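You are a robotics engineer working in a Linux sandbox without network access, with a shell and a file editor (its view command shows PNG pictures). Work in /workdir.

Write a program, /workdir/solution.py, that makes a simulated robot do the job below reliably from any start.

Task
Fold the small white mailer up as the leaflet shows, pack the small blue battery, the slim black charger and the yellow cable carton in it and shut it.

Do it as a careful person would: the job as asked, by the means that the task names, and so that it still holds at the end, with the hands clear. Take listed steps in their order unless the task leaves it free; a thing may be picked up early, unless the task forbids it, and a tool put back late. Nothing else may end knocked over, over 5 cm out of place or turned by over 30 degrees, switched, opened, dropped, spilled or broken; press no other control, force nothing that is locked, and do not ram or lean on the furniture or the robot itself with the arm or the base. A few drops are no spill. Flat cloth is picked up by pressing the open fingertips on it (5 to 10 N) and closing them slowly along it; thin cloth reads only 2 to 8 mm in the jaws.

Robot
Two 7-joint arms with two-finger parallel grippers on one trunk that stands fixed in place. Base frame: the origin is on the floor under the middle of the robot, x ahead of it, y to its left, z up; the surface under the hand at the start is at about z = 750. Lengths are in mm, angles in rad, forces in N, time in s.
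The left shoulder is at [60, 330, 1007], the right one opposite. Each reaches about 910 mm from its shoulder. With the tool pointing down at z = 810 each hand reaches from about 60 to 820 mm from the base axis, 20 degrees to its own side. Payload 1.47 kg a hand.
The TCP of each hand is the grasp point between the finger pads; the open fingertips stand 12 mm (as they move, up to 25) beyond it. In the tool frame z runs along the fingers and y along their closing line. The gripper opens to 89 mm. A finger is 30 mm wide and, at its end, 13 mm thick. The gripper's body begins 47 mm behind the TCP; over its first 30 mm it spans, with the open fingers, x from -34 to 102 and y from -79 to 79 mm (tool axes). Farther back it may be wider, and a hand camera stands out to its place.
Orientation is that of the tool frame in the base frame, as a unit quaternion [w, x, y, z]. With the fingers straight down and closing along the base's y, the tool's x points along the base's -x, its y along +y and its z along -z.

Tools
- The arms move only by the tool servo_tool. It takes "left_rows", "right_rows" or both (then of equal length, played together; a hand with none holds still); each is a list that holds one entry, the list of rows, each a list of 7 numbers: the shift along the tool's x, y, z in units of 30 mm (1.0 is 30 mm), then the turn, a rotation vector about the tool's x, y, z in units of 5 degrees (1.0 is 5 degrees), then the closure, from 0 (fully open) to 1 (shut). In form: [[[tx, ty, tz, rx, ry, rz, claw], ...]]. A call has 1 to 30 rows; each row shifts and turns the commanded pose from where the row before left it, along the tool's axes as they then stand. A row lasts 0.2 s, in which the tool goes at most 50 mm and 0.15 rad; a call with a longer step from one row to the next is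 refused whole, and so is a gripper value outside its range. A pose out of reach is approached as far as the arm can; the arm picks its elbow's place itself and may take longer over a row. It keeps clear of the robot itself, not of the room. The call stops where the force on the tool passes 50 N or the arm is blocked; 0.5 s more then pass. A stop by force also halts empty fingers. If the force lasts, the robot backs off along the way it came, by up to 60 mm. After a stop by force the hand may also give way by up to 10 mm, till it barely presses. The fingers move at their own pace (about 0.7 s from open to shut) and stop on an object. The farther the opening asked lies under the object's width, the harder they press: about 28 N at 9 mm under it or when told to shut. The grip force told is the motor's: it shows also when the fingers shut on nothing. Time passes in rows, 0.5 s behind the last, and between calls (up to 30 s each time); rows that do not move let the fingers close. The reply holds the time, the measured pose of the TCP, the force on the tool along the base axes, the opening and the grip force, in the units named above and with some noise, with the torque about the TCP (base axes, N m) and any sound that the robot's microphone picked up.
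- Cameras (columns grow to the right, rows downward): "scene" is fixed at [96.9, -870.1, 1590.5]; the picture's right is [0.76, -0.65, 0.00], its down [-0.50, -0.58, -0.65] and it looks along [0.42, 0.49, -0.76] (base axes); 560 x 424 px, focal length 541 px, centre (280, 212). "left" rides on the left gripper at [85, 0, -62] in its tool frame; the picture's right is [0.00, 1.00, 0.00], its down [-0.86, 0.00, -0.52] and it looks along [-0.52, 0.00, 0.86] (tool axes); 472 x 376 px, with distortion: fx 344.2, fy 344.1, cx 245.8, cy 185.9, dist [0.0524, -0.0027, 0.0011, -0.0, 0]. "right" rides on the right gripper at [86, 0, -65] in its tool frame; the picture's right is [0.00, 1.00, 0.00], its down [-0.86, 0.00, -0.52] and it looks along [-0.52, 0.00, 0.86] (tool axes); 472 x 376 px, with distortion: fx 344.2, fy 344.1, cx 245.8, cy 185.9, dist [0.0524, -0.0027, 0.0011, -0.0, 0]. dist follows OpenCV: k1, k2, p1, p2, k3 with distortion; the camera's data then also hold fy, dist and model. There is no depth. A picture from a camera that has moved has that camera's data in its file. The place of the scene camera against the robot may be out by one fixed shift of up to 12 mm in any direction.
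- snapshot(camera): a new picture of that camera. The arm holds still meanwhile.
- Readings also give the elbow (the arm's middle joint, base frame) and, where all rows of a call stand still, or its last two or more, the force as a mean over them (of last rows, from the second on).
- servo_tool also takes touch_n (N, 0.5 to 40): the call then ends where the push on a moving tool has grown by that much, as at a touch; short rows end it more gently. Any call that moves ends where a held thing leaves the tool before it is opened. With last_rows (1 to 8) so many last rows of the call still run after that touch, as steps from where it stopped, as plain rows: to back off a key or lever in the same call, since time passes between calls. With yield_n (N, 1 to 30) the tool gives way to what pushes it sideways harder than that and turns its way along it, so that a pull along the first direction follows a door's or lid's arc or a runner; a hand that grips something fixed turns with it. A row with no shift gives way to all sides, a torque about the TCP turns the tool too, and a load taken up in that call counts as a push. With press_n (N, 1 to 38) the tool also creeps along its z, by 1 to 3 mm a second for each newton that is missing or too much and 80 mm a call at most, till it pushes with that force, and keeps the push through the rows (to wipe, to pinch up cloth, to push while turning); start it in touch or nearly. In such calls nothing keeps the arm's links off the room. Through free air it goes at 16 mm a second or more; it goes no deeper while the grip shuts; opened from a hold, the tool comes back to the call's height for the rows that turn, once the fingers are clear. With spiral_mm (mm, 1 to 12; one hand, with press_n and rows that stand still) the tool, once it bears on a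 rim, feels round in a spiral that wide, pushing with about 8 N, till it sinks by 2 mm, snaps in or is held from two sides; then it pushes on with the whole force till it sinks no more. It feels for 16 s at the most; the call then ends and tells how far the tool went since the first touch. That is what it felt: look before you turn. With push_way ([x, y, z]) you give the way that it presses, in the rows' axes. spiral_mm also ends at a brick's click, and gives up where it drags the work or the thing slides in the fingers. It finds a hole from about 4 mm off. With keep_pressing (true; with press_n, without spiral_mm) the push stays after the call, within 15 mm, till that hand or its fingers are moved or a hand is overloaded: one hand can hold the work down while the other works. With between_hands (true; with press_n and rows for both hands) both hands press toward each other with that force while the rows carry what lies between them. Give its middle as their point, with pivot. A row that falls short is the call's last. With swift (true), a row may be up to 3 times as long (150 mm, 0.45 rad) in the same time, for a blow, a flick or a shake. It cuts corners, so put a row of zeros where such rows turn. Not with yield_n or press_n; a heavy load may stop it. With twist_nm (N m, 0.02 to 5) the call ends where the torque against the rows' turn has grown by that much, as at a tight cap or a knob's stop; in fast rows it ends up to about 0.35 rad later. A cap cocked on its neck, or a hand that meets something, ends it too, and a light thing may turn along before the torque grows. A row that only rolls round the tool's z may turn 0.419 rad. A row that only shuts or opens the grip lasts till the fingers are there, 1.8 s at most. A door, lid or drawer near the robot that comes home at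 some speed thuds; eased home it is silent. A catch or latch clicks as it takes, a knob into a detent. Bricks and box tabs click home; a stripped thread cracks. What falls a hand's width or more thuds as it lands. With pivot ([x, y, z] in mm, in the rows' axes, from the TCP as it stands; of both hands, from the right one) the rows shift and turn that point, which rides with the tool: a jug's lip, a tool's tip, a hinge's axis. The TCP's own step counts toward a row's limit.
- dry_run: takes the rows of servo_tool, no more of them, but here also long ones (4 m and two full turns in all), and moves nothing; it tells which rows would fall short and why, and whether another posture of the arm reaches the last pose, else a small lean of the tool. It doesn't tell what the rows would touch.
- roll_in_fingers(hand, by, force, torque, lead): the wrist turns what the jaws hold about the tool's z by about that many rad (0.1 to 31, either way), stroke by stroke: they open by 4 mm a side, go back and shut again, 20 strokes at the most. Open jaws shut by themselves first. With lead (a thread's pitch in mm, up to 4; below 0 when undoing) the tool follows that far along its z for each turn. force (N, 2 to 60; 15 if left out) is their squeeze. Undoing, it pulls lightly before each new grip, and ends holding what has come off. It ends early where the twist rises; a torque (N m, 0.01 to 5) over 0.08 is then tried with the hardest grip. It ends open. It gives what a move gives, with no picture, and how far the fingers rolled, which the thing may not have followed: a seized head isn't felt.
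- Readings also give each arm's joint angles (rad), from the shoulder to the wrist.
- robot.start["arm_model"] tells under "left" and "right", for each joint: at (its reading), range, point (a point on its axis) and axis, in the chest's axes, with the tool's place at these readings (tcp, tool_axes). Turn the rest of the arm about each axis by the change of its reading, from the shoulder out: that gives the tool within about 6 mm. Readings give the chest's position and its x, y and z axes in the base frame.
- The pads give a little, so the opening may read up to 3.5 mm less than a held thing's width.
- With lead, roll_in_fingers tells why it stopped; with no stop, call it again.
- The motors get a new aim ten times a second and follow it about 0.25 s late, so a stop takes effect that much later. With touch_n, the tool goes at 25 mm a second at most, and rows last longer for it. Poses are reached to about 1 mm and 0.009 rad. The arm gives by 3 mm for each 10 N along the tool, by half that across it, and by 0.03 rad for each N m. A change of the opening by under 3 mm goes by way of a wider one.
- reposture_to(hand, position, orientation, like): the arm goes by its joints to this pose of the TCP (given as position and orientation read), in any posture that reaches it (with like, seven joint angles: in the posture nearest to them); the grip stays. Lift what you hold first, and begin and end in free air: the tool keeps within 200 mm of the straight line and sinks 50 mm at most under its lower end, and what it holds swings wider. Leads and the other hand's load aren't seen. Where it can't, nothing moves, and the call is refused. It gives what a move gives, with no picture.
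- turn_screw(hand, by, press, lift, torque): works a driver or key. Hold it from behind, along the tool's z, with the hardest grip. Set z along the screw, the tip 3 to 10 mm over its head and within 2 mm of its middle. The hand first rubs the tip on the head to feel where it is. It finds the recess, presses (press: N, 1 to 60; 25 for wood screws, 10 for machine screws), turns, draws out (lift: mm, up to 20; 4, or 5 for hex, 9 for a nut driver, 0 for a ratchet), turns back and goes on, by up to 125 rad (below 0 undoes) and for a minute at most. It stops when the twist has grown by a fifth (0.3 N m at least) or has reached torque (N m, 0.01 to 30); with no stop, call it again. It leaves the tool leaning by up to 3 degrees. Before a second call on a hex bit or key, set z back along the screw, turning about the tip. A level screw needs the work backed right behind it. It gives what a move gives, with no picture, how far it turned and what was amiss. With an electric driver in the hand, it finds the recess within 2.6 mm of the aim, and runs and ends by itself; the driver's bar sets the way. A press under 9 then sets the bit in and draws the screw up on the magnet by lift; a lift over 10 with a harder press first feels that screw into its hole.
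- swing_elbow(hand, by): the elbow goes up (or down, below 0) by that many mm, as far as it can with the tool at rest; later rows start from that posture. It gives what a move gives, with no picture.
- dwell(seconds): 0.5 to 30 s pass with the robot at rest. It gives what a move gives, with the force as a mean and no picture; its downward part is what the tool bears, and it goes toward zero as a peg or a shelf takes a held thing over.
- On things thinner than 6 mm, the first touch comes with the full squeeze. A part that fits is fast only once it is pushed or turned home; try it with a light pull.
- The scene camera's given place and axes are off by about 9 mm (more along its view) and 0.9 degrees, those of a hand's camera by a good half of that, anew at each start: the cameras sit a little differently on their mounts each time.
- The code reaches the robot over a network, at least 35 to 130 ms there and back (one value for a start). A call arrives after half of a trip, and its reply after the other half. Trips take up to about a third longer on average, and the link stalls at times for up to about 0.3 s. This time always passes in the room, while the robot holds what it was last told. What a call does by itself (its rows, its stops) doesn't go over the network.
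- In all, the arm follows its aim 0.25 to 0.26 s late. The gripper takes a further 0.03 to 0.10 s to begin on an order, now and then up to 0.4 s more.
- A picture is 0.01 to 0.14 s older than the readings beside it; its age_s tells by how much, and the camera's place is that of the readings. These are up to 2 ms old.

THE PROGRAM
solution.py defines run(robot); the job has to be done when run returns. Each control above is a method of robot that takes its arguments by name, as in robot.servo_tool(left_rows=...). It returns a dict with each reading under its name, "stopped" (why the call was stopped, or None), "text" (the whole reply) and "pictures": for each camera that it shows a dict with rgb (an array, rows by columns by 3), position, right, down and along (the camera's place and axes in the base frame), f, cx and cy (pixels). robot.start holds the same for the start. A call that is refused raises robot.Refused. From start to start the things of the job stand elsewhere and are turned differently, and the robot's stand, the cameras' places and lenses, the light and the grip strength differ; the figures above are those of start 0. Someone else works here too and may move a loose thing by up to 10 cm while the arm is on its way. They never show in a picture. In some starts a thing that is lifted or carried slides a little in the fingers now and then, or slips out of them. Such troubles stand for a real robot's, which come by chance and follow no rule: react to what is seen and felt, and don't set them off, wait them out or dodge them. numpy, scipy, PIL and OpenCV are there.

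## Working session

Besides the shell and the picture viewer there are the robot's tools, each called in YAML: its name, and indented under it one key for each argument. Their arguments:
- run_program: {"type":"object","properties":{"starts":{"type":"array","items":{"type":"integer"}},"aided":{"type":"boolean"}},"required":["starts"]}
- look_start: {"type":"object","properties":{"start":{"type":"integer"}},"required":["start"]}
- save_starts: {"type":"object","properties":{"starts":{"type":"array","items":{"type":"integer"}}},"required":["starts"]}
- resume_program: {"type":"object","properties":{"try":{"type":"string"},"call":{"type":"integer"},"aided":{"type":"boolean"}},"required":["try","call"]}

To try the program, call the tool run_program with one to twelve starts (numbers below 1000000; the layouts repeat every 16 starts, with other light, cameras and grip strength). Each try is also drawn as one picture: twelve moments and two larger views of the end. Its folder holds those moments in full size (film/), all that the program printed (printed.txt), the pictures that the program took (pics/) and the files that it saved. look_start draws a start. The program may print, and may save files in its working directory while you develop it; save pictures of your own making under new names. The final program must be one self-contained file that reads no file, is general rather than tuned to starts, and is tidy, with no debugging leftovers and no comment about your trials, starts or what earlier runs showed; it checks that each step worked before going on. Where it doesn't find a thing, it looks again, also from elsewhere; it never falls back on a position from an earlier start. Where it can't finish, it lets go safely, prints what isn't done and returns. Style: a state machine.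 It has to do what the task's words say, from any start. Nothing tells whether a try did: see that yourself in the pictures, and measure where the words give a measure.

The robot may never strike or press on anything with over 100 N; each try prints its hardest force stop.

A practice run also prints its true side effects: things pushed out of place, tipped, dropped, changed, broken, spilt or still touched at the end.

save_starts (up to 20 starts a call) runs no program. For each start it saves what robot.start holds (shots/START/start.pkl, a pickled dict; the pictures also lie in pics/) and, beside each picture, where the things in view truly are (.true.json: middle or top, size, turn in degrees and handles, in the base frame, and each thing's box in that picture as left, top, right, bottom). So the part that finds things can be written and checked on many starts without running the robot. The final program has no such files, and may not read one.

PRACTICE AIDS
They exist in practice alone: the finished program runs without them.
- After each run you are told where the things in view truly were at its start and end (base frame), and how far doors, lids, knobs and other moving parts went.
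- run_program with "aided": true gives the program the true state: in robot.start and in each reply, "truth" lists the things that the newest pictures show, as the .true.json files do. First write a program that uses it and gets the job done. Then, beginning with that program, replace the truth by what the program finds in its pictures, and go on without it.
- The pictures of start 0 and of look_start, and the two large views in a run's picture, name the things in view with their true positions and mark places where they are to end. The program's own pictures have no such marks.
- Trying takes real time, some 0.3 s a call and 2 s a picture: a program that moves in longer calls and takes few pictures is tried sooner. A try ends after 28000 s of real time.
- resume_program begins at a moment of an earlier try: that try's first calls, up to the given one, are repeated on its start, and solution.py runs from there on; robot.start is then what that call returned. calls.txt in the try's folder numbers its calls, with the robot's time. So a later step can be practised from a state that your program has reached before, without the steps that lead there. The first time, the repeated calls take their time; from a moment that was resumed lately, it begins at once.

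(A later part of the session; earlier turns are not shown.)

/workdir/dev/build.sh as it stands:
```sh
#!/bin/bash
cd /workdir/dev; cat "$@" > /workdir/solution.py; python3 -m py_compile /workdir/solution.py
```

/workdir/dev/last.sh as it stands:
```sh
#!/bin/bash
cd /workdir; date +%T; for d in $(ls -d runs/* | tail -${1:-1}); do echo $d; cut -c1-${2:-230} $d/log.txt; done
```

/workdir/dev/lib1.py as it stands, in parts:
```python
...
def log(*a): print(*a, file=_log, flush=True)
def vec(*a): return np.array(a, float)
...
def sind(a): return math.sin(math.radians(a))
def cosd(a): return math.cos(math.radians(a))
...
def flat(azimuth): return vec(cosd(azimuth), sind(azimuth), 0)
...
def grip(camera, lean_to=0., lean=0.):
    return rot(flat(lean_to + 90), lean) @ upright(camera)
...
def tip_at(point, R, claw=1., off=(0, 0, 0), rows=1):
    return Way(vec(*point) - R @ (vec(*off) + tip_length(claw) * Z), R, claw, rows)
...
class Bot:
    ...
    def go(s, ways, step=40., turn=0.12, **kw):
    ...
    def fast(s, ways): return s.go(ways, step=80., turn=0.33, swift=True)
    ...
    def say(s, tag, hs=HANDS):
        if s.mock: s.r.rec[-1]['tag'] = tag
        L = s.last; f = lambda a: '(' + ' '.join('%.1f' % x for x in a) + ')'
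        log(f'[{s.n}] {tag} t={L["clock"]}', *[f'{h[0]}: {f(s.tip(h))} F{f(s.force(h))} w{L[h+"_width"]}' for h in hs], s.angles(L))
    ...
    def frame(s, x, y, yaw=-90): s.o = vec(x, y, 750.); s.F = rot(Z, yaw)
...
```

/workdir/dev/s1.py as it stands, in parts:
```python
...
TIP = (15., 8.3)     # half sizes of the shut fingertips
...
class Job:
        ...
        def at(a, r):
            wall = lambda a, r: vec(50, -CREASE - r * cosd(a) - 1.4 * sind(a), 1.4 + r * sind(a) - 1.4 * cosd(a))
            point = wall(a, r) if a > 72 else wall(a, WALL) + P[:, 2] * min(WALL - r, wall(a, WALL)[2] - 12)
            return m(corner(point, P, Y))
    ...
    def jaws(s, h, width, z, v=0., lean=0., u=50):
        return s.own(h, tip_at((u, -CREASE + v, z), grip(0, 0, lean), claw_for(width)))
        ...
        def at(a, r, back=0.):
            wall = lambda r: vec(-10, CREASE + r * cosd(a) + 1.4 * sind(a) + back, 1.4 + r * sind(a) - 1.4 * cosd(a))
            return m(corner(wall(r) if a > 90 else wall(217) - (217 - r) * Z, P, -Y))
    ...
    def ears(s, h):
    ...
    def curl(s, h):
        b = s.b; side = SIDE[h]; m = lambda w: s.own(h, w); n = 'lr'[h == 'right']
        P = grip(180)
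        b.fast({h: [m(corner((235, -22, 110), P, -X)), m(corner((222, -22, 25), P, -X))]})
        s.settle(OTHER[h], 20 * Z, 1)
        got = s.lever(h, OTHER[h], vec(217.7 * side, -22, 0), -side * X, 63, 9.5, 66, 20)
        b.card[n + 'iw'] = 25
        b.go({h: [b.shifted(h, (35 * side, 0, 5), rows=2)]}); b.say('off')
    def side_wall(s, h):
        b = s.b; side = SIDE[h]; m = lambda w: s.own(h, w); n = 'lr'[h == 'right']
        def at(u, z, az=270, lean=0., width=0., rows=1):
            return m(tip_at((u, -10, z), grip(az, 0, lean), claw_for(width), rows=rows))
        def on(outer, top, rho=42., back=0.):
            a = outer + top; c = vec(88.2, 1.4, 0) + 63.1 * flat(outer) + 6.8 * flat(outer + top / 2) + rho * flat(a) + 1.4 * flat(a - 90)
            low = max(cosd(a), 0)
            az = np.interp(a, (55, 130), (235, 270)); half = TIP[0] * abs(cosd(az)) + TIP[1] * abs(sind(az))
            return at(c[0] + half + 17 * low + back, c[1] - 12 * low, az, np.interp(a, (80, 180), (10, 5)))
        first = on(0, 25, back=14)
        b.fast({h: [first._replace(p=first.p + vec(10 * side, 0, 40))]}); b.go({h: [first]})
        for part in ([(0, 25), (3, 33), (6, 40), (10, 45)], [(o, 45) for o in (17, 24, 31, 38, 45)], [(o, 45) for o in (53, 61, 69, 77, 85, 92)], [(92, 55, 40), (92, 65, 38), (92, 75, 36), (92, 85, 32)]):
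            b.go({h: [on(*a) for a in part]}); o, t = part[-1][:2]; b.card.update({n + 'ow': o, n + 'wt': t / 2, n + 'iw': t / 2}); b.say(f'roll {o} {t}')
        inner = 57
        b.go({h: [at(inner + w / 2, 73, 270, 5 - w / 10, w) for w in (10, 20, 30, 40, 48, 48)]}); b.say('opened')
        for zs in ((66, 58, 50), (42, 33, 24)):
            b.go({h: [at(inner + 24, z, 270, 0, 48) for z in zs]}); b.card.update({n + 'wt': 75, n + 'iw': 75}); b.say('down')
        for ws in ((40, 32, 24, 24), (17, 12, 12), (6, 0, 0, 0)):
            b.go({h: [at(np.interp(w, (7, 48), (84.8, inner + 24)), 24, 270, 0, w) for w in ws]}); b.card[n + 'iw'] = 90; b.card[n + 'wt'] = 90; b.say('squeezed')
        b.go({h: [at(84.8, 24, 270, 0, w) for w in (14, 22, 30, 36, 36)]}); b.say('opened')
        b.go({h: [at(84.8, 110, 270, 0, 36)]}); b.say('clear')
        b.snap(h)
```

resume_program:
  try: "035_start8"
  call: 104
  aided: true

```text
start 8: the program ran to its end; ended at 157 s after 1 calls; force stops 6, the hardest at 64 N; side effects: spares mailer front is still touched; spares mailer lid is still touched; spares mailer left back ear is still touched; picture: runs/036_start8/film.png
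truly, at the start (base frame, mm): small white mailer middle [484.0, 35.0, 751.0], turned -89.0 degrees; small blue battery middle [651.0, 280.0, 759.0], turned -34.0 degrees; small white mailer inside top [488.0, 35.0, 753.0], turned -89.0 degrees; slim black charger middle [575.0, -246.0, 758.0], turned 107.0 degrees; yellow cable carton middle [587.0, -321.0, 758.0], turned -111.0 degrees; small white mailer left front ear middle [401.0, 141.0, 751.0], turned to -0.0 degrees (shut 90.0, open 0.0); small white mailer left outer wall middle [482.0, 155.0, 751.0], turned to -0.0 degrees (shut 90.0, open 0.0); small white mailer left wall top middle [482.0, 190.0, 751.0], turned to -0.0 degrees (shut 90.0, open 0.0); small white mailer left inner wall middle [481.0, 224.0, 751.0], turned to 0.0 degrees (shut 90.0, open 0.0); small white mailer front wall middle [401.0, 34.0, 751.0], turned to 0.0 degrees (shut 90.0, open 0.0); small white mailer left back ear middle [564.0, 143.0, 751.0], turned to 0.0 degrees (shut 90.0, open 0.0); small white mailer right inner wall middle [486.0, -154.0, 751.0], turned to 0.0 degrees (shut 90.0, open 0.0); small white mailer right wall top middle [485.0, -120.0, 751.0], turned to -0.0 degrees (shut 90.0, open 0.0); small white mailer back wall middle [567.0, 36.0, 751.0], turned to -0.0 degrees (shut 90.0, open 0.0); small white mailer right front ear middle [403.0, -74.0, 751.0], turned to -0.0 degrees (shut 90.0, open 0.0); small white mailer right outer wall middle [485.0, -85.0, 751.0], turned to -0.0 degrees (shut 90.0, open 0.0)
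truly, at the end (base frame, mm): small white mailer middle [313.0, -56.0, 804.0], turned -61.0 degrees; slim black charger middle [575.0, -246.0, 758.0], turned 107.0 degrees; yellow cable carton middle [587.0, -321.0, 758.0], turned -111.0 degrees; small white mailer left back ear middle [315.0, 57.0, 772.0], turned to 98.8 degrees (shut 90.0, open 0.0); small white mailer left lid wing middle [368.0, 125.0, 773.0], turned to 15.1 degrees (shut 90.0, open 0.0); small white mailer front wall middle [275.0, -124.0, 777.0], turned to -4.5 degrees (shut 90.0, open 0.0); small white mailer right front ear middle [305.0, -176.0, 866.0], turned to -2.0 degrees (shut 90.0, open 0.0); small white mailer back wall middle [355.0, 11.0, 830.0], turned to -4.8 degrees (shut 90.0, open 0.0); small white mailer lid middle [400.0, 75.0, 853.0], turned to 0.5 degrees (shut 90.0, open 0.0); small white mailer left outer wall middle [277.0, 3.0, 707.0], turned to 7.4 degrees (shut 90.0, open 0.0); small white mailer right outer wall middle [345.0, -115.0, 904.0], turned to -0.3 degrees (shut 90.0, open 0.0); small white mailer left wall top middle [264.0, 22.0, 680.0], turned to 0.6 degrees (shut 90.0, open 0.0); small white mailer left front ear middle [232.0, -74.0, 712.0], turned to 77.1 degrees (shut 90.0, open 0.0); small white mailer tuck flap middle [441.0, 136.0, 875.0], turned to 1.0 degrees (shut 90.0, open 0.0); small white mailer left inner wall middle [251.0, 40.0, 654.0], turned to 0.3 degrees (shut 90.0, open 0.0); small white mailer right inner wall middle [364.0, -149.0, 961.0], turned to 0.0 degrees (shut 90.0, open 0.0)
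truly, parts that move: small white mailer left front ear turns from 90 (shut) to 0 (open) degrees: -0 at the start, -10.9 to 154.6 on the way, 77.1 at the end; small white mailer left outer wall turns from 90 (shut) to 0 (open) degrees: -0 at the start, -0.4 to 19.4 on the way, 7.4 at the end; small white mailer left wall top turns from 90 (shut) to 0 (open) degrees: -0 at the start, -1 to 0.9 on the way, 0.6 at the end; small white mailer left inner wall turns from 90 (shut) to 0 (open) degrees: 0 at the start, 0 to 1.2 on the way, 0.3 at the end; small white mailer front wall turns from 90 (shut) to 0 (open) degrees: 0 at the start, -7.1 to 92.3 on the way, -4.5 at the end; small white mailer left back ear turns from 90 (shut) to 0 (open) degrees: 0 at the start, -0.9 to 155.6 on the way, 98.8 at the end; small white mailer right inner wall turns from 90 (shut) to 0 (open) degrees: 0 at the start, 0 to 0 on the way, 0 at the end; small white mailer right wall top turns from 90 (shut) to 0 (open) degrees: -0 at the start, -0.1 to 0.1 on the way, 0 at the end
```

```bash
cd /workdir; dev/last.sh 1 230
```

```text
10:27:52
runs/036_start8
   ODD 1 ["right hand out of reach, : row 1 (row 1: the arm would meet the robot's body; short by 27.0 mm and 0.262 rad)"] [[0.2, 0.0, 0.4, 2.7, 0.2, 0.4, 2.1], [0.9, 0.2, -1.1, 2.9, 1.5, 1.4, -2.6]]
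ABORT stopped
```

View /workdir/runs/036_start8/film.png

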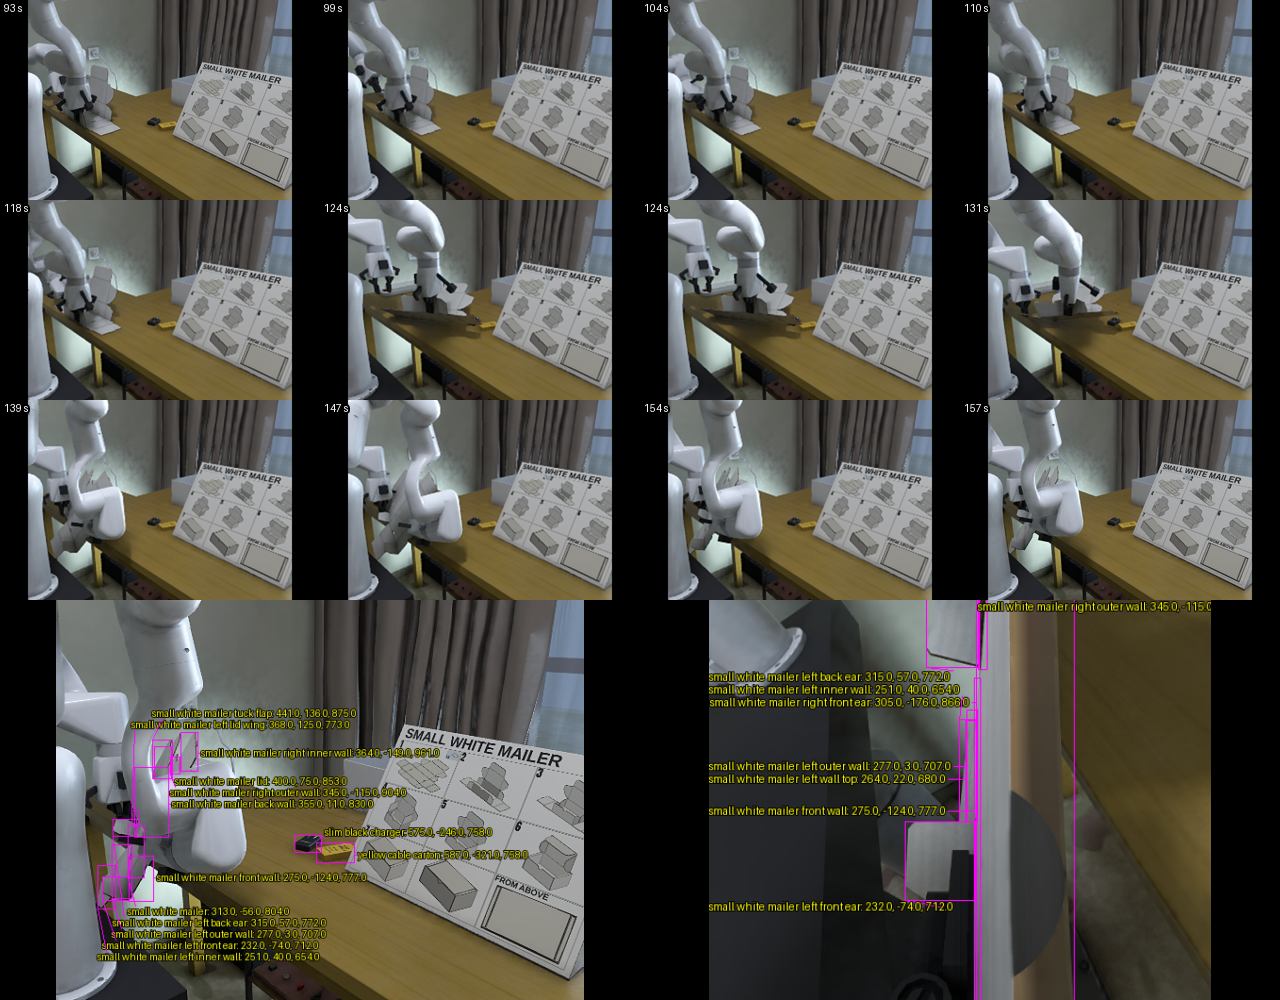

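```bash
cd /workdir; paste <(awk '{print $1,$2,$4}' runs/035_start8/calls.txt) <(awk '{print $2}' runs/036_start8/calls.txt) | awk 'NR>1{printf "%s:%s %.1f/%.1f  ", $1, substr($3,1,2), $2-a, $4-b} {a=$2;b=$4}' | fold -w 200 | head -12
```

```text
2:se 1.4/1.4  3:se 0.7/0.7  4:se 2.2/2.2  5:se 1.0/1.0  6:se 0.9/0.9  7:se 0.8/0.8  8:se 1.6/1.6  9:se 0.8/0.8  10:se 1.0/1.0  11:se 1.0/1.0  12:se 1.0/1.0  13:se 1.0/1.0  14:se 1.2/1.2  15:se 1.2/1.2
  16:se 1.2/1.2  17:se 1.1/1.1  18:se 1.2/1.2  19:se 1.2/1.2  20:se 2.0/2.0  21:se 3.3/3.3  22:se 1.2/1.2  23:se 1.2/1.2  24:se 1.2/1.2  25:se 1.2/1.2  26:se 2.0/2.0  27:se 2.2/2.2  28:se 2.6/2.6  29:
se 0.9/0.9  30:se 2.0/2.0  31:se 1.0/1.0  32:se 0.9/0.9  33:se 2.6/2.6  34:se 1.4/1.4  35:se 2.4/2.4  36:se 2.3/2.3  37:se 1.6/1.6  38:se 1.7/1.7  39:se -0.6/-0.6  40:se 1.3/1.3  41:se 0.7/0.7  42:se 
1.7/1.7  43:se 1.6/1.6  44:se 0.9/0.9  45:se 1.0/1.0  46:se 1.0/1.0  47:se 2.6/2.6  48:se 3.3/3.3  49:se 1.3/1.3  50:se 4.8/4.8  51:se 1.8/1.8  52:se 1.1/1.1  53:se 1.2/1.2  54:se 1.2/1.2  55:se 1.2/1
.2  56:se 2.2/2.2  57:se 2.1/2.1  58:se 1.9/1.9  59:se 2.8/2.8  60:se 1.4/1.4  61:se 0.3/0.3  62:sw 1.0/1.0  63:se 1.0/1.0  64:sw 1.4/1.4  65:se 1.0/1.0  66:sw 1.1/1.1  67:se 2.0/2.0  68:se 0.8/0.8  6
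9:se 1.6/1.6  70:se 1.7/1.6  71:se 1.6/1.6  72:se 1.9/1.8  73:se 1.0/1.0  74:se 1.5/0.7  75:se 1.6/1.7  76:se 2.4/1.6  77:se 1.6/1.6  78:se 1.8/1.8  79:se 1.0/1.0  80:se 2.7/1.2  81:se 1.2/1.3  82:se 
2.8/3.0  83:se 2.6/2.6  84:se 1.4/1.4  85:sw 1.2/1.0  86:se 1.1/1.5  87:sw 1.1/1.0  88:se 1.8/1.6  89:sw 1.1/1.5  90:se 1.0/1.1  91:sw 1.4/1.0  92:se 1.6/1.7  93:se 0.8/0.8  94:se 2.4/1.2  95:se 1.6/1
.8  96:se 1.6/1.5  97:se 2.6/1.9  98:se 1.7/0.9  99:se 1.6/0.7  100:se 1.6/1.6  101:se 1.6/1.6  102:se 1.6/1.6  103:se 1.8/2.2  104:se 1.2/1.5  105:se 1.8/0.9  106:se 0.8/-156.8  107:se 1.4/0.0  108:s
e 0.8/0.0  109:se 1.0/0.0  110:se 1.0/0.0  111:se 1.0/0.0  112:se 1.2/0.0  113:se 1.2/0.0  114:se 1.2/0.0  115:se 1.2/0.0  116:se 1.0/0.0  117:se 1.6/0.0  118:se 2.9/0.0  119:se 2.0/0.0  120:sn 0.1/0.
0  121:se 2.0/0.0  122:se 1.9/0.0  123:sn 0.0/0.0  124:se 2.6/0.0  125:se 2.1/0.0  126:se 1.0/0.0  127:sn 0.0/0.0  
```

```bash
cd /workdir/dev
cat > r1.py <<'E'
def run(robot):
    j = Job(robot); b = j.b; W, A = 'right', 'left'
    try:
        b.frame(395, 20)
        j.ears(A); j.curl(A); j.side_wall(A)
    except RuntimeError as e: log('ABORT', e)
E
./build.sh lib1.py s1.py r1.py
```

```text
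(no output)
```

resume_program:
  try: "031_start8"
  call: 61
  aided: true

```text
start 8: the program ran to its end; ended at 157 s after 46 calls; force stops 0; side effects: spares mailer is still touched; spares mailer front is still touched; picture: runs/037_start8/film.png
truly, at the start (base frame, mm): small white mailer middle [484.0, 35.0, 751.0], turned -89.0 degrees; small blue battery middle [651.0, 280.0, 759.0], turned -34.0 degrees; small white mailer inside top [488.0, 35.0, 753.0], turned -89.0 degrees; slim black charger middle [575.0, -246.0, 758.0], turned 107.0 degrees; yellow cable carton middle [587.0, -321.0, 758.0], turned -111.0 degrees; small white mailer left front ear middle [401.0, 141.0, 751.0], turned to -0.0 degrees (shut 90.0, open 0.0); small white mailer left outer wall middle [482.0, 155.0, 751.0], turned to -0.0 degrees (shut 90.0, open 0.0); small white mailer left wall top middle [482.0, 190.0, 751.0], turned to -0.0 degrees (shut 90.0, open 0.0); small white mailer left inner wall middle [481.0, 224.0, 751.0], turned to 0.0 degrees (shut 90.0, open 0.0); small white mailer front wall middle [401.0, 34.0, 751.0], turned to 0.0 degrees (shut 90.0, open 0.0); small white mailer left back ear middle [564.0, 143.0, 751.0], turned to 0.0 degrees (shut 90.0, open 0.0); small white mailer right inner wall middle [486.0, -154.0, 751.0], turned to 0.0 degrees (shut 90.0, open 0.0); small white mailer right wall top middle [485.0, -120.0, 751.0], turned to -0.0 degrees (shut 90.0, open 0.0); small white mailer back wall middle [567.0, 36.0, 751.0], turned to -0.0 degrees (shut 90.0, open 0.0); small white mailer right front ear middle [403.0, -74.0, 751.0], turned to -0.0 degrees (shut 90.0, open 0.0); small white mailer right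 outer wall middle [485.0, -85.0, 751.0], turned to -0.0 degrees (shut 90.0, open 0.0)
truly, at the end (base frame, mm): small white mailer middle [394.0, 20.0, 752.0], turned -90.0 degrees; small blue battery middle [651.0, 280.0, 759.0], turned -34.0 degrees; small white mailer inside top [398.0, 20.0, 753.0], turned -90.0 degrees; slim black charger middle [575.0, -246.0, 758.0], turned 107.0 degrees; yellow cable carton middle [587.0, -321.0, 758.0], turned -111.0 degrees; small white mailer front wall middle [342.0, 20.0, 783.0], turned to 89.2 degrees (shut 90.0, open 0.0); small white mailer right front ear middle [338.0, -88.0, 781.0], turned to -10.9 degrees (shut 90.0, open 0.0); small white mailer right outer wall middle [394.0, -100.0, 752.0], turned to 0.9 degrees (shut 90.0, open 0.0); small white mailer left lid wing middle [481.0, 119.0, 859.0], turned to 0.2 degrees (shut 90.0, open 0.0); small white mailer left front ear middle [364.0, 109.0, 782.0], turned to 77.6 degrees (shut 90.0, open 0.0); small white mailer left back ear middle [435.0, 111.0, 787.0], turned to 72.1 degrees (shut 90.0, open 0.0); small white mailer right wall top middle [394.0, -135.0, 752.0], turned to -0.0 degrees (shut 90.0, open 0.0); small white mailer back wall middle [456.0, 19.0, 782.0], turned to 71.3 degrees (shut 90.0, open 0.0); small white mailer right back ear middle [455.0, -88.0, 780.0], turned to -0.9 degrees (shut 90.0, open 0.0); small white mailer lid middle [481.0, 19.0, 859.0], turned to 0.8 degrees (shut 90.0, open 0.0); small white mailer left outer wall middle [394.0, 139.0, 753.0], turned to 2.6 degrees (shut 90.0, open 0.0)
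truly, parts that move: small white mailer left front ear turns from 90 (shut) to 0 (open) degrees: -0 at the start, -10.9 to 153.6 on the way, 77.6 at the end; small white mailer left outer wall turns from 90 (shut) to 0 (open) degrees: -0 at the start, -0.5 to 7.4 on the way, 2.6 at the end; small white mailer left wall top turns from 90 (shut) to 0 (open) degrees: -0 at the start, -1 to 14.3 on the way, -1 at the end; small white mailer left inner wall turns from 90 (shut) to 0 (open) degrees: 0 at the start, 0 to 59.2 on the way, 27.7 at the end; small white mailer front wall turns from 90 (shut) to 0 (open) degrees: 0 at the start, 0 to 92.1 on the way, 89.2 at the end; small white mailer left back ear turns from 90 (shut) to 0 (open) degrees: 0 at the start, -0.9 to 142.7 on the way, 72.1 at the end; small white mailer right inner wall turns from 90 (shut) to 0 (open) degrees: 0 at the start, 0 to 0 on the way, -0 at the end; small white mailer right wall top turns from 90 (shut) to 0 (open) degrees: -0 at the start, -0 to -0 on the way, -0 at the end
```

```bash
cd /workdir; dev/last.sh 1 230 | sed -E 's/ r(fe|be|ow|wt|iw)=-?[0-9]+//g'
```

```text
10:32:10
runs/037_start8
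   swing left [  71.  392. 1297.]
   ELBOW [54.4, 452.1, 1278.6]
   swing left [  50.  369. 1301.]
   swing left [  32.  364. 1303.]
[7] behind t=102.9 l: (-119.5 -85.8 28.0) F(-0.4 0.5 0.4) w0.0 r: (49.1 -52.1 9.2) F(4.6 -3.8 24.6) w3.2 lfe=-11 fw=90 lwt=-1 liw=1 bw=78 lbe=-1 M=[ 1. -0.  2.] y-90 t0
[8] ear 48 t=104.5 l: (-117.2 -33.9 26.3) F(-1.9 0.1 0.9) w0.0 r: (48.9 -52.0 9.1) F(3.5 -2.7 24.6) w3.2 lfe=47 fw=90 lwt=-1 liw=1 lbe=-1 bw=78 M=[ 1. -0.  2.] y-90 t0
[9] ear 96 t=106.1 l: (-89.8 -15.5 26.0) F(-0.7 -0.6 0.2) w0.0 r: (49.0 -52.0 9.0) F(4.1 -2.1 23.2) w3.2 lfe=95 fw=90 lwt=-1 lbe=-1 liw=1 bw=78 M=[ 1. -0.  2.] y-90 t0
[10] ear 152 t=107.8 l: (-60.1 -25.8 25.7) F(-1.1 1.1 -0.2) w0.0 r: (48.9 -52.0 8.9) F(4.4 -2.2 22.4) w3.2 lfe=154 fw=89 lwt=-1 lbe=-1 liw=1 bw=78 M=[ 1. -0.  2.] y-90 t0
[11] rest t=109.6 l: (-144.7 -21.3 25.5) F(-0.5 0.8 0.6) w0.0 r: (48.8 -51.9 8.8) F(3.4 -2.0 25.2) w3.2 lwt=-1 liw=1 fw=89 lfe=78 lbe=-1 bw=78 M=[ 1. -0.  2.] y-90 t0
[13] behind t=111.5 l: (-118.6 81.9 20.2) F(-0.2 0.1 -0.2) w0.0 r: (48.7 -51.8 8.7) F(4.0 -2.6 22.1) w3.2 lbe=-1 fw=89 lwt=-1 liw=1 bw=78 lfe=78 M=[ 1. -0.  2.] y-90 t0
[14] ear 48 t=113.1 l: (-123.7 38.2 23.1) F(-4.2 6.6 1.8) w0.0 r: (48.7 -52.9 8.8) F(4.5 -2.8 21.5) w3.2 lbe=22 fw=92 liw=1 lfe=78 bw=98 M=[-1. -3.  4.] y-89 t3
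[15] ear 96 t=115.5 l: (-93.2 17.3 21.2) F(-0.8 -0.5 -0.6) w0.0 r: (48.4 -52.4 8.0) F(3.1 -3.2 22.3) w3.2 lbe=89 fw=90 lwt=1 lfe=78 liw=1 bw=91 M=[-0. -1.  2.] y-90 t0
[16] ear 152 t=117.1 l: (-61.4 26.2 20.1) F(-1.3 0.1 -0.3) w0.0 r: (48.3 -52.2 8.0) F(3.3 -3.0 23.6) w2.9 lbe=143 fw=90 lfe=82 lwt=1 bw=73 liw=1 M=[-0. -1.  2.] y-90 t0
[17] rest t=118.9 l: (-147.8 18.6 20.1) F(-0.1 0.0 -0.7) w0.0 r: (48.2 -52.0 7.9) F(1.9 -1.9 21.3) w2.9 lwt=1 liw=1 fw=90 lbe=72 lfe=78 bw=71 M=[-0. -1.  2.] y-90 t0
[22] push t=124.9 l: (-233.9 -21.4 0.0) F(-2.8 -0.5 0.0) w0.0 r: (48.1 -52.0 7.6) F(6.1 0.9 21.2) w3.2 fw=89 liw=1 bw=71 lfe=78 lbe=72 M=[0. 0. 2.] y-90 t0
[23] push t=125.9 l: (-233.8 -21.5 0.1) F(-8.9 0.9 1.4) w0.0 r: (48.2 -52.1 7.6) F(1.7 -0.6 20.9) w2.9 fw=89 liw=1 bw=71 lfe=78 lbe=72 M=[0. 0. 2.] y-90 t0
[24] up 3 t=127.1 l: (-233.7 -21.7 3.0) F(-8.0 0.0 -0.4) w0.0 r: (48.2 -52.1 7.5) F(2.4 0.2 18.3) w3.3 fw=89 liw=1 low=1 bw=71 lfe=78 lbe=72 M=[0. 0. 2.] y-90 t0
[25] up 9 t=128.3 l: (-232.7 -22.0 10.3) F(-9.0 0.5 0.7) w0.0 r: (48.6 -52.1 7.2) F(1.6 -0.4 20.1) w3.3 fw=89 liw=5 lwt=5 bw=71 lfe=78 lbe=72 M=[0. 0. 2.] y-90 t0
[26] up 21 t=129.5 l: (-228.9 -21.9 22.1) F(-11.9 -0.2 2.9) w0.0 r: (48.9 -52.2 7.1) F(3.1 -0.5 19.1) w3.3 fw=89 liw=11 lwt=10 bw=71 lfe=78 lbe=72 M=[ 1. -1.  2.] y-90 t0
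[27] up 32 t=130.7 l: (-223.6 -21.5 33.2) F(-7.9 -2.3 3.6) w0.0 r: (49.1 -52.2 7.0) F(2.3 0.5 21.7) w3.0 fw=89 liw=19 lwt=14 bw=71 lfe=78 lbe=72 M=[ 1. -0.  1.] y-90 t0
[28] up 43 t=131.9 l: (-216.1 -21.4 43.0) F(-7.7 -0.3 4.9) w0.0 r: (49.1 -52.2 6.9) F(2.3 1.0 19.6) w3.0 fw=89 liw=30 lwt=14 bw=71 lfe=78 lbe=72 M=[ 1. -0.  2.] y-90 t0
[29] up 56 t=133.1 l: (-205.6 -21.2 51.6) F(-5.0 0.5 4.6) w0.0 r: (49.1 -52.2 6.8) F(3.0 -0.4 18.1) w3.0 fw=89 liw=46 lwt=12 bw=71 lfe=78 lbe=72 M=[ 1. -0.  2.] y-90 t0
[30] up 66 t=134.3 l: (-194.2 -23.0 51.7) F(-1.7 0.5 0.8) w0.0 r: (49.1 -52.2 6.7) F(2.0 0.3 19.6) w3.0 fw=89 liw=59 lwt=10 low=1 lfe=78 bw=71 lbe=72 M=[ 1. -0.  2.] y-90 t0
[31] off t=135.3 l: (-228.3 -21.5 57.7) F(-0.0 -0.2 -0.8) w0.0 r: (49.1 -52.3 7.0) F(2.0 -0.1 19.4) w3.0 fw=89 liw=28 bw=71 lfe=78 lbe=72 M=[ 1. -0.  2.] y-90 t0
[34] roll 10 45 t=139.1 l: (-206.0 -11.0 44.2) F(0.4 -0.0 -0.4) w0.0 r: (48.9 -52.3 6.8) F(3.1 -0.2 17.0) w3.0 liw=44 fw=89 lwt=6 low=7 bw=71 lfe=78 lbe=72 M=[ 1. -0.  2.] y-90 t0
[35] roll 45 45 t=140.7 l: (-149.6 -10.8 94.8) F(-0.1 -0.2 0.9) w0.0 r: (48.8 -52.3 6.7) F(2.3 1.1 17.5) w3.0 fw=89 liw=28 lfe=78 lwt=-1 lbe=72 low=3 bw=71 M=[ 1. -0.  2.] y-90 t0
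[36] roll 92 45 t=143.3 l: (-61.6 -10.7 98.2) F(0.3 -0.6 -0.6) w0.0 r: (48.7 -52.4 6.5) F(2.4 1.1 15.7) w3.0 fw=89 lfe=78 lbe=72 l=1 bw=71 low=3 lwt=-1 M=[ 1. -1.  2.] y-90 t0
[37] roll 92 85 t=144.7 l: (-58.9 -8.1 73.6) F(0.3 0.3 0.8) w0.0 r: (48.7 -52.2 6.1) F(2.5 0.3 16.4) w3.0 fw=89 lfe=78 lbe=72 low=3 l=1 bw=71 lwt=-1 M=[ 1. -1.  2.] y-90 t0
[38] opened t=146.5 l: (-81.8 -9.7 75.1) F(0.4 -0.0 -0.3) w47.9 r: (48.7 -52.2 6.0) F(0.9 1.3 16.4) w3.0 fw=89 lfe=78 lbe=72 low=3 lwt=-1 bw=71 l=1 M=[ 1. -1.  2.] y-90 t0
[39] down t=147.7 l: (-79.8 -10.4 50.9) F(-0.4 0.8 -0.2) w47.9 r: (48.6 -52.3 5.9) F(1.7 1.4 16.3) w3.0 lfe=78 fw=89 lbe=72 low=3 lwt=-1 bw=71 liw=28 M=[ 1. -1.  2.] y-90 t0
[40] down t=148.9 l: (-82.0 -10.0 24.4) F(0.2 -0.2 1.3) w47.9 r: (48.6 -52.3 5.8) F(1.0 1.4 16.8) w3.0 lfe=78 fw=89 lbe=72 low=3 lwt=-1 liw=28 bw=71 M=[ 1. -1.  2.] y-90 t0
[41] squeezed t=150.7 l: (-83.5 -8.8 23.6) F(0.7 0.2 -0.3) w24.0 r: (48.5 -52.4 5.6) F(1.0 1.1 14.9) w3.0 lfe=78 fw=89 lbe=72 low=3 lwt=-1 liw=28 bw=71 M=[ 1. -1.  2.] y-90 t0
[42] squeezed t=152.1 l: (-85.0 -9.1 23.7) F(-0.9 0.4 -0.5) w11.7 r: (48.3 -52.4 5.5) F(1.7 2.1 15.8) w3.0 lfe=84 lbe=72 fw=89 low=3 lwt=-1 liw=28 bw=71 M=[ 1. -1.  2.] y-90 t0
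[43] squeezed t=153.7 l: (-84.8 -9.1 24.4) F(0.8 0.3 0.5) w3.3 r: (48.2 -52.4 5.3) F(0.7 1.1 14.6) w3.0 lfe=90 fw=89 lbe=72 low=3 lwt=-1 liw=28 bw=71 M=[ 1. -1.  2.] y-90 t0
[44] opened t=155.9 l: (-84.8 -9.6 23.0) F(0.3 -0.8 -0.7) w35.5 r: (48.2 -52.5 5.1) F(1.3 1.2 13.5) w3.0 lfe=78 lbe=72 fw=89 low=3 lwt=-1 liw=28 bw=71 M=[ 1. -1.  2.] y-90 t0
[45] clear t=157.3 l: (-85.5 -11.0 108.9) F(0.2 0.4 0.7) w35.5 r: (48.2 -52.6 5.0) F(0.8 1.4 13.8) w3.0 fw=89 lfe=78 lbe=72 bw=71 l=1 low=3 lwt=-1 M=[-0. -1.  2.] y-90 t0
```

```bash
cd /workdir/dev; python3 - <<'E'
s=open('s1.py').read()
i=s.index("        def on(outer, top"); j=s.index("        inner = 57")
s=s[:i]+'''        def on(outer, top, rho=34., back=0.):
            a = outer + top; c = vec(88.2, 1.4, 0) + 63.1 * flat(outer) + 6.8 * flat(outer + top / 3) + rho * flat(a) + 1.4 * flat(a - 90)
            az = np.interp(a, (70, 140), (215, 270)); lean = np.interp(a, (60, 130, 180), (40, 12, 5))
            half = TIP[0] * abs(cosd(az)) + TIP[1] * abs(sind(az))
            return at(c[0] + half * cosd(lean) + back, max(c[1], 24) - half * sind(lean), az, lean)
        first = on(0, 28, 45, 22)
        b.fast({h: [first._replace(p=first.p + vec(10 * side, 0, 40))]}); b.go({h: [first]})
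        for part in ([(0, 28, 45, 10), (0, 28, 45), (4, 33, 36), (10, 38, 32)], [(o, 40, 32) for o in (17, 24, 31, 38, 45)], [(o, 42) for o in (53, 61, 69, 77, 85, 92)], [(92, t) for t in (52, 63, 74, 85)]):
            b.go({h: [on(*a) for a in part]}); o, t = part[-1][:2]; b.card.update({n + 'ow': o, n + 'wt': t / 3, n + 'iw': t * 2 / 3}); b.say(f'roll {o} {t}')
'''+s[j:]
s=s.replace("at(inner + w / 2, 73, 270","at(inner + w / 2, 76, 270")
open('s1.py','w').write(s)
E
cat > r1.py <<'E'
def run(robot):
    j = Job(robot); b = j.b; W, A = 'right', 'left'
    try:
        b.frame(395, 20); b.card.update(fw=90, bw=72, lfe=80, lbe=80, liw=28)
        if b.mock: b.fast({W: [j.jaws(W, 0, 6, 0, 7)], A: [tip_at((-228, -21, 58), grip(0))]})
        j.side_wall(A)
    except RuntimeError as e: log('ABORT', e)
E
./build.sh lib1.py s1.py r1.py; python3 mock.py 2>&1 | cut -c1-170 | sed -E 's/ r:(fw|base|table|lfe)\/(back|pad|heel|link|body|cam|knuckle|xbox)-?[0-9]+//g' | head -9; grep -E "swing|ELB" /tmp/mock/log.txt
```

```text
1  t4      r:rfe/back2
2  t5  lj7=-171    
3  t6  lj7=-190     l:table/pad2
4 roll 10 38 t7  lj7=-188     l:liw/pad-1
5 roll 45 40 t10  lj7=-176     l:liw/pad-1
6 roll 92 42 t13 hh29 lj7=-166     l:liw/pad0
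7 roll 92 85 t14 hh14 lj7=-163     l:liw/pad-1
8 opened t16 hh14 lj7=-151     l:liw/pad3
9 down t17 hh16 lj7=-146     l:liw/pad3
   swing left [ 121.  334. 1298.]
```

resume_program:
  try: "037_start8"
  call: 92
  aided: true

```text
start 8: the program ran to its end; ended at 158 s after 16 calls; force stops 0; side effects: spares mailer front is still touched; picture: runs/038_start8/film.png
truly, at the start (base frame, mm): small white mailer middle [484.0, 35.0, 751.0], turned -89.0 degrees; small blue battery middle [651.0, 280.0, 759.0], turned -34.0 degrees; small white mailer inside top [488.0, 35.0, 753.0], turned -89.0 degrees; slim black charger middle [575.0, -246.0, 758.0], turned 107.0 degrees; yellow cable carton middle [587.0, -321.0, 758.0], turned -111.0 degrees; small white mailer left front ear middle [401.0, 141.0, 751.0], turned to -0.0 degrees (shut 90.0, open 0.0); small white mailer left outer wall middle [482.0, 155.0, 751.0], turned to -0.0 degrees (shut 90.0, open 0.0); small white mailer left wall top middle [482.0, 190.0, 751.0], turned to -0.0 degrees (shut 90.0, open 0.0); small white mailer left inner wall middle [481.0, 224.0, 751.0], turned to 0.0 degrees (shut 90.0, open 0.0); small white mailer front wall middle [401.0, 34.0, 751.0], turned to 0.0 degrees (shut 90.0, open 0.0); small white mailer left back ear middle [564.0, 143.0, 751.0], turned to 0.0 degrees (shut 90.0, open 0.0); small white mailer right inner wall middle [486.0, -154.0, 751.0], turned to 0.0 degrees (shut 90.0, open 0.0); small white mailer right wall top middle [485.0, -120.0, 751.0], turned to -0.0 degrees (shut 90.0, open 0.0); small white mailer back wall middle [567.0, 36.0, 751.0], turned to -0.0 degrees (shut 90.0, open 0.0); small white mailer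 right front ear middle [403.0, -74.0, 751.0], turned to -0.0 degrees (shut 90.0, open 0.0); small white mailer right outer wall middle [485.0, -85.0, 751.0], turned to -0.0 degrees (shut 90.0, open 0.0)
truly, at the end (base frame, mm): small white mailer middle [394.0, 19.0, 752.0], turned -90.0 degrees; small blue battery middle [651.0, 280.0, 759.0], turned -34.0 degrees; small white mailer inside top [398.0, 19.0, 753.0], turned -90.0 degrees; slim black charger middle [575.0, -246.0, 758.0], turned 107.0 degrees; yellow cable carton middle [587.0, -321.0, 758.0], turned -111.0 degrees; small white mailer front wall middle [342.0, 19.0, 783.0], turned to 89.3 degrees (shut 90.0, open 0.0); small white mailer right front ear middle [338.0, -88.0, 781.0], turned to -10.9 degrees (shut 90.0, open 0.0); small white mailer right outer wall middle [394.0, -101.0, 752.0], turned to 0.9 degrees (shut 90.0, open 0.0); small white mailer left lid wing middle [479.0, 120.0, 859.0], turned to 0.2 degrees (shut 90.0, open 0.0); small white mailer left front ear middle [364.0, 109.0, 782.0], turned to 77.4 degrees (shut 90.0, open 0.0); small white mailer left back ear middle [434.0, 111.0, 787.0], turned to 72.7 degrees (shut 90.0, open 0.0); small white mailer right wall top middle [394.0, -135.0, 752.0], turned to -0.0 degrees (shut 90.0, open 0.0); small white mailer back wall middle [455.0, 20.0, 782.0], turned to 72.1 degrees (shut 90.0, open 0.0); small white mailer right back ear middle [455.0, -88.0, 780.0], turned to -0.9 degrees (shut 90.0, open 0.0); small white mailer lid middle [479.0, 20.0, 859.0], turned to 0.8 degrees (shut 90.0, open 0.0); small white mailer left outer wall middle [394.0, 139.0, 755.0], turned to 7.0 degrees (shut 90.0, open 0.0)
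truly, parts that move: small white mailer left front ear turns from 90 (shut) to 0 (open) degrees: -0 at the start, -10.9 to 153 on the way, 77.4 at the end; small white mailer left outer wall turns from 90 (shut) to 0 (open) degrees: -0 at the start, -0.5 to 24 on the way, 7 at the end; small white mailer left wall top turns from 90 (shut) to 0 (open) degrees: -0 at the start, -1 to 14.4 on the way, -0.6 at the end; small white mailer left inner wall turns from 90 (shut) to 0 (open) degrees: 0 at the start, 0 to 65.6 on the way, 35.8 at the end; small white mailer front wall turns from 90 (shut) to 0 (open) degrees: 0 at the start, 0 to 91.6 on the way, 89.3 at the end; small white mailer left back ear turns from 90 (shut) to 0 (open) degrees: 0 at the start, -0.9 to 142.7 on the way, 72.7 at the end; small white mailer right inner wall turns from 90 (shut) to 0 (open) degrees: 0 at the start, 0 to 0 on the way, -0 at the end; small white mailer right wall top turns from 90 (shut) to 0 (open) degrees: -0 at the start, -0 to -0 on the way, -0 at the end
```

```bash
cd /workdir; dev/last.sh 1 230 | sed -E 's/ r(fe|be|ow|wt|iw)=-?[0-9]+//g'
```

```text
10:37:07
runs/038_start8
   ELBOW [69.2, 454.8, 1276.0]
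   swing left [  92.  363. 1302.]
   ELBOW [119.1, 423.6, 1283.4]
   ELBOW [110.5, 432.4, 1285.4]
[4] roll 10 38 t=139.6 l: (-192.3 -11.2 27.9) F(-0.7 0.3 -0.6) w0.0 r: (48.8 -52.4 6.8) F(2.7 -0.6 20.1) w3.2 liw=43 fw=89 lwt=5 low=7 lfe=77 bw=72 lbe=73 M=[ 1. -1.  2.] y-90 t0
   ELBOW [64.8, 423.2, 1289.5]
[5] roll 45 40 t=141.2 l: (-155.3 -11.3 76.0) F(-1.2 0.8 0.3) w0.0 r: (48.8 -52.5 6.7) F(2.2 -1.0 18.4) w3.2 liw=65 fw=89 lwt=13 low=24 lfe=78 lbe=73 bw=72 M=[ 1. -1.  1.] y-90 t0
[6] roll 92 42 t=144.1 l: (-70.8 -10.9 93.6) F(0.4 0.2 0.3) w0.0 r: (48.7 -52.4 6.5) F(0.9 -0.2 17.8) w2.9 fw=89 lfe=77 lbe=73 low=7 l=1 bw=72 M=[ 1. -1.  2.] y-90 t0
[7] roll 92 85 t=145.5 l: (-57.1 -8.2 73.5) F(0.0 0.2 0.0) w0.0 r: (48.7 -52.5 6.2) F(-0.3 1.6 15.9) w2.9 fw=89 lfe=77 lbe=73 low=7 l=1 bw=72 M=[ 1. -1.  2.] y-90 t0
[8] opened t=147.3 l: (-81.1 -9.2 77.1) F(1.2 -0.2 -0.4) w47.8 r: (48.7 -52.5 6.1) F(0.4 0.1 16.8) w2.9 fw=89 lfe=77 lbe=73 low=7 liw=36 bw=72 l=1 M=[ 1. -1.  2.] y-90 t0
[9] down t=148.5 l: (-79.4 -10.1 50.4) F(0.1 -0.5 -0.4) w47.8 r: (48.7 -52.5 6.0) F(1.3 1.2 15.8) w2.9 lfe=77 fw=89 lbe=73 low=7 liw=36 bw=72 M=[ 1. -1.  2.] y-90 t0
[10] down t=149.7 l: (-81.4 -10.2 24.0) F(0.2 -0.3 0.3) w47.8 r: (48.6 -52.5 5.9) F(1.6 -0.3 15.5) w2.9 lfe=77 lbe=73 fw=89 low=7 liw=36 bw=72 M=[ 1. -1.  2.] y-90 t0
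[11] squeezed t=151.8 l: (-83.3 -8.5 23.3) F(-0.3 0.5 0.2) w24.1 r: (48.6 -52.5 5.7) F(1.2 1.2 15.6) w2.9 lfe=78 lbe=73 fw=89 low=7 liw=36 bw=72 M=[ 1. -1.  2.] y-90 t0
[12] squeezed t=153.0 l: (-83.5 -8.5 23.5) F(-0.3 -0.3 -0.5) w11.6 r: (48.8 -52.7 5.8) F(1.5 1.3 15.6) w2.9 lfe=86 lbe=73 fw=89 low=7 liw=36 bw=72 M=[ 1. -1.  2.] y-90 t0
[13] squeezed t=154.6 l: (-84.1 -9.0 23.9) F(-0.5 0.4 0.3) w2.9 r: (48.9 -52.7 5.7) F(1.3 0.5 15.9) w2.9 lfe=90 lbe=73 fw=89 low=7 liw=36 bw=72 M=[ 1. -1.  2.] y-90 t0
[14] opened t=156.4 l: (-84.5 -9.3 22.7) F(0.2 0.6 0.2) w36.2 r: (48.8 -52.7 5.7) F(1.4 0.2 17.4) w2.9 lfe=77 lbe=73 fw=89 low=7 liw=36 bw=72 M=[ 1. -1.  2.] y-90 t0
[15] clear t=157.6 l: (-85.1 -10.5 109.2) F(0.4 -0.7 -0.5) w36.2 r: (48.8 -52.7 5.6) F(-0.3 0.3 15.4) w2.9 fw=89 lfe=77 lbe=73 bw=72 l=1 low=7 liw=36 M=[ 1. -1.  2.] y-90 t0
```

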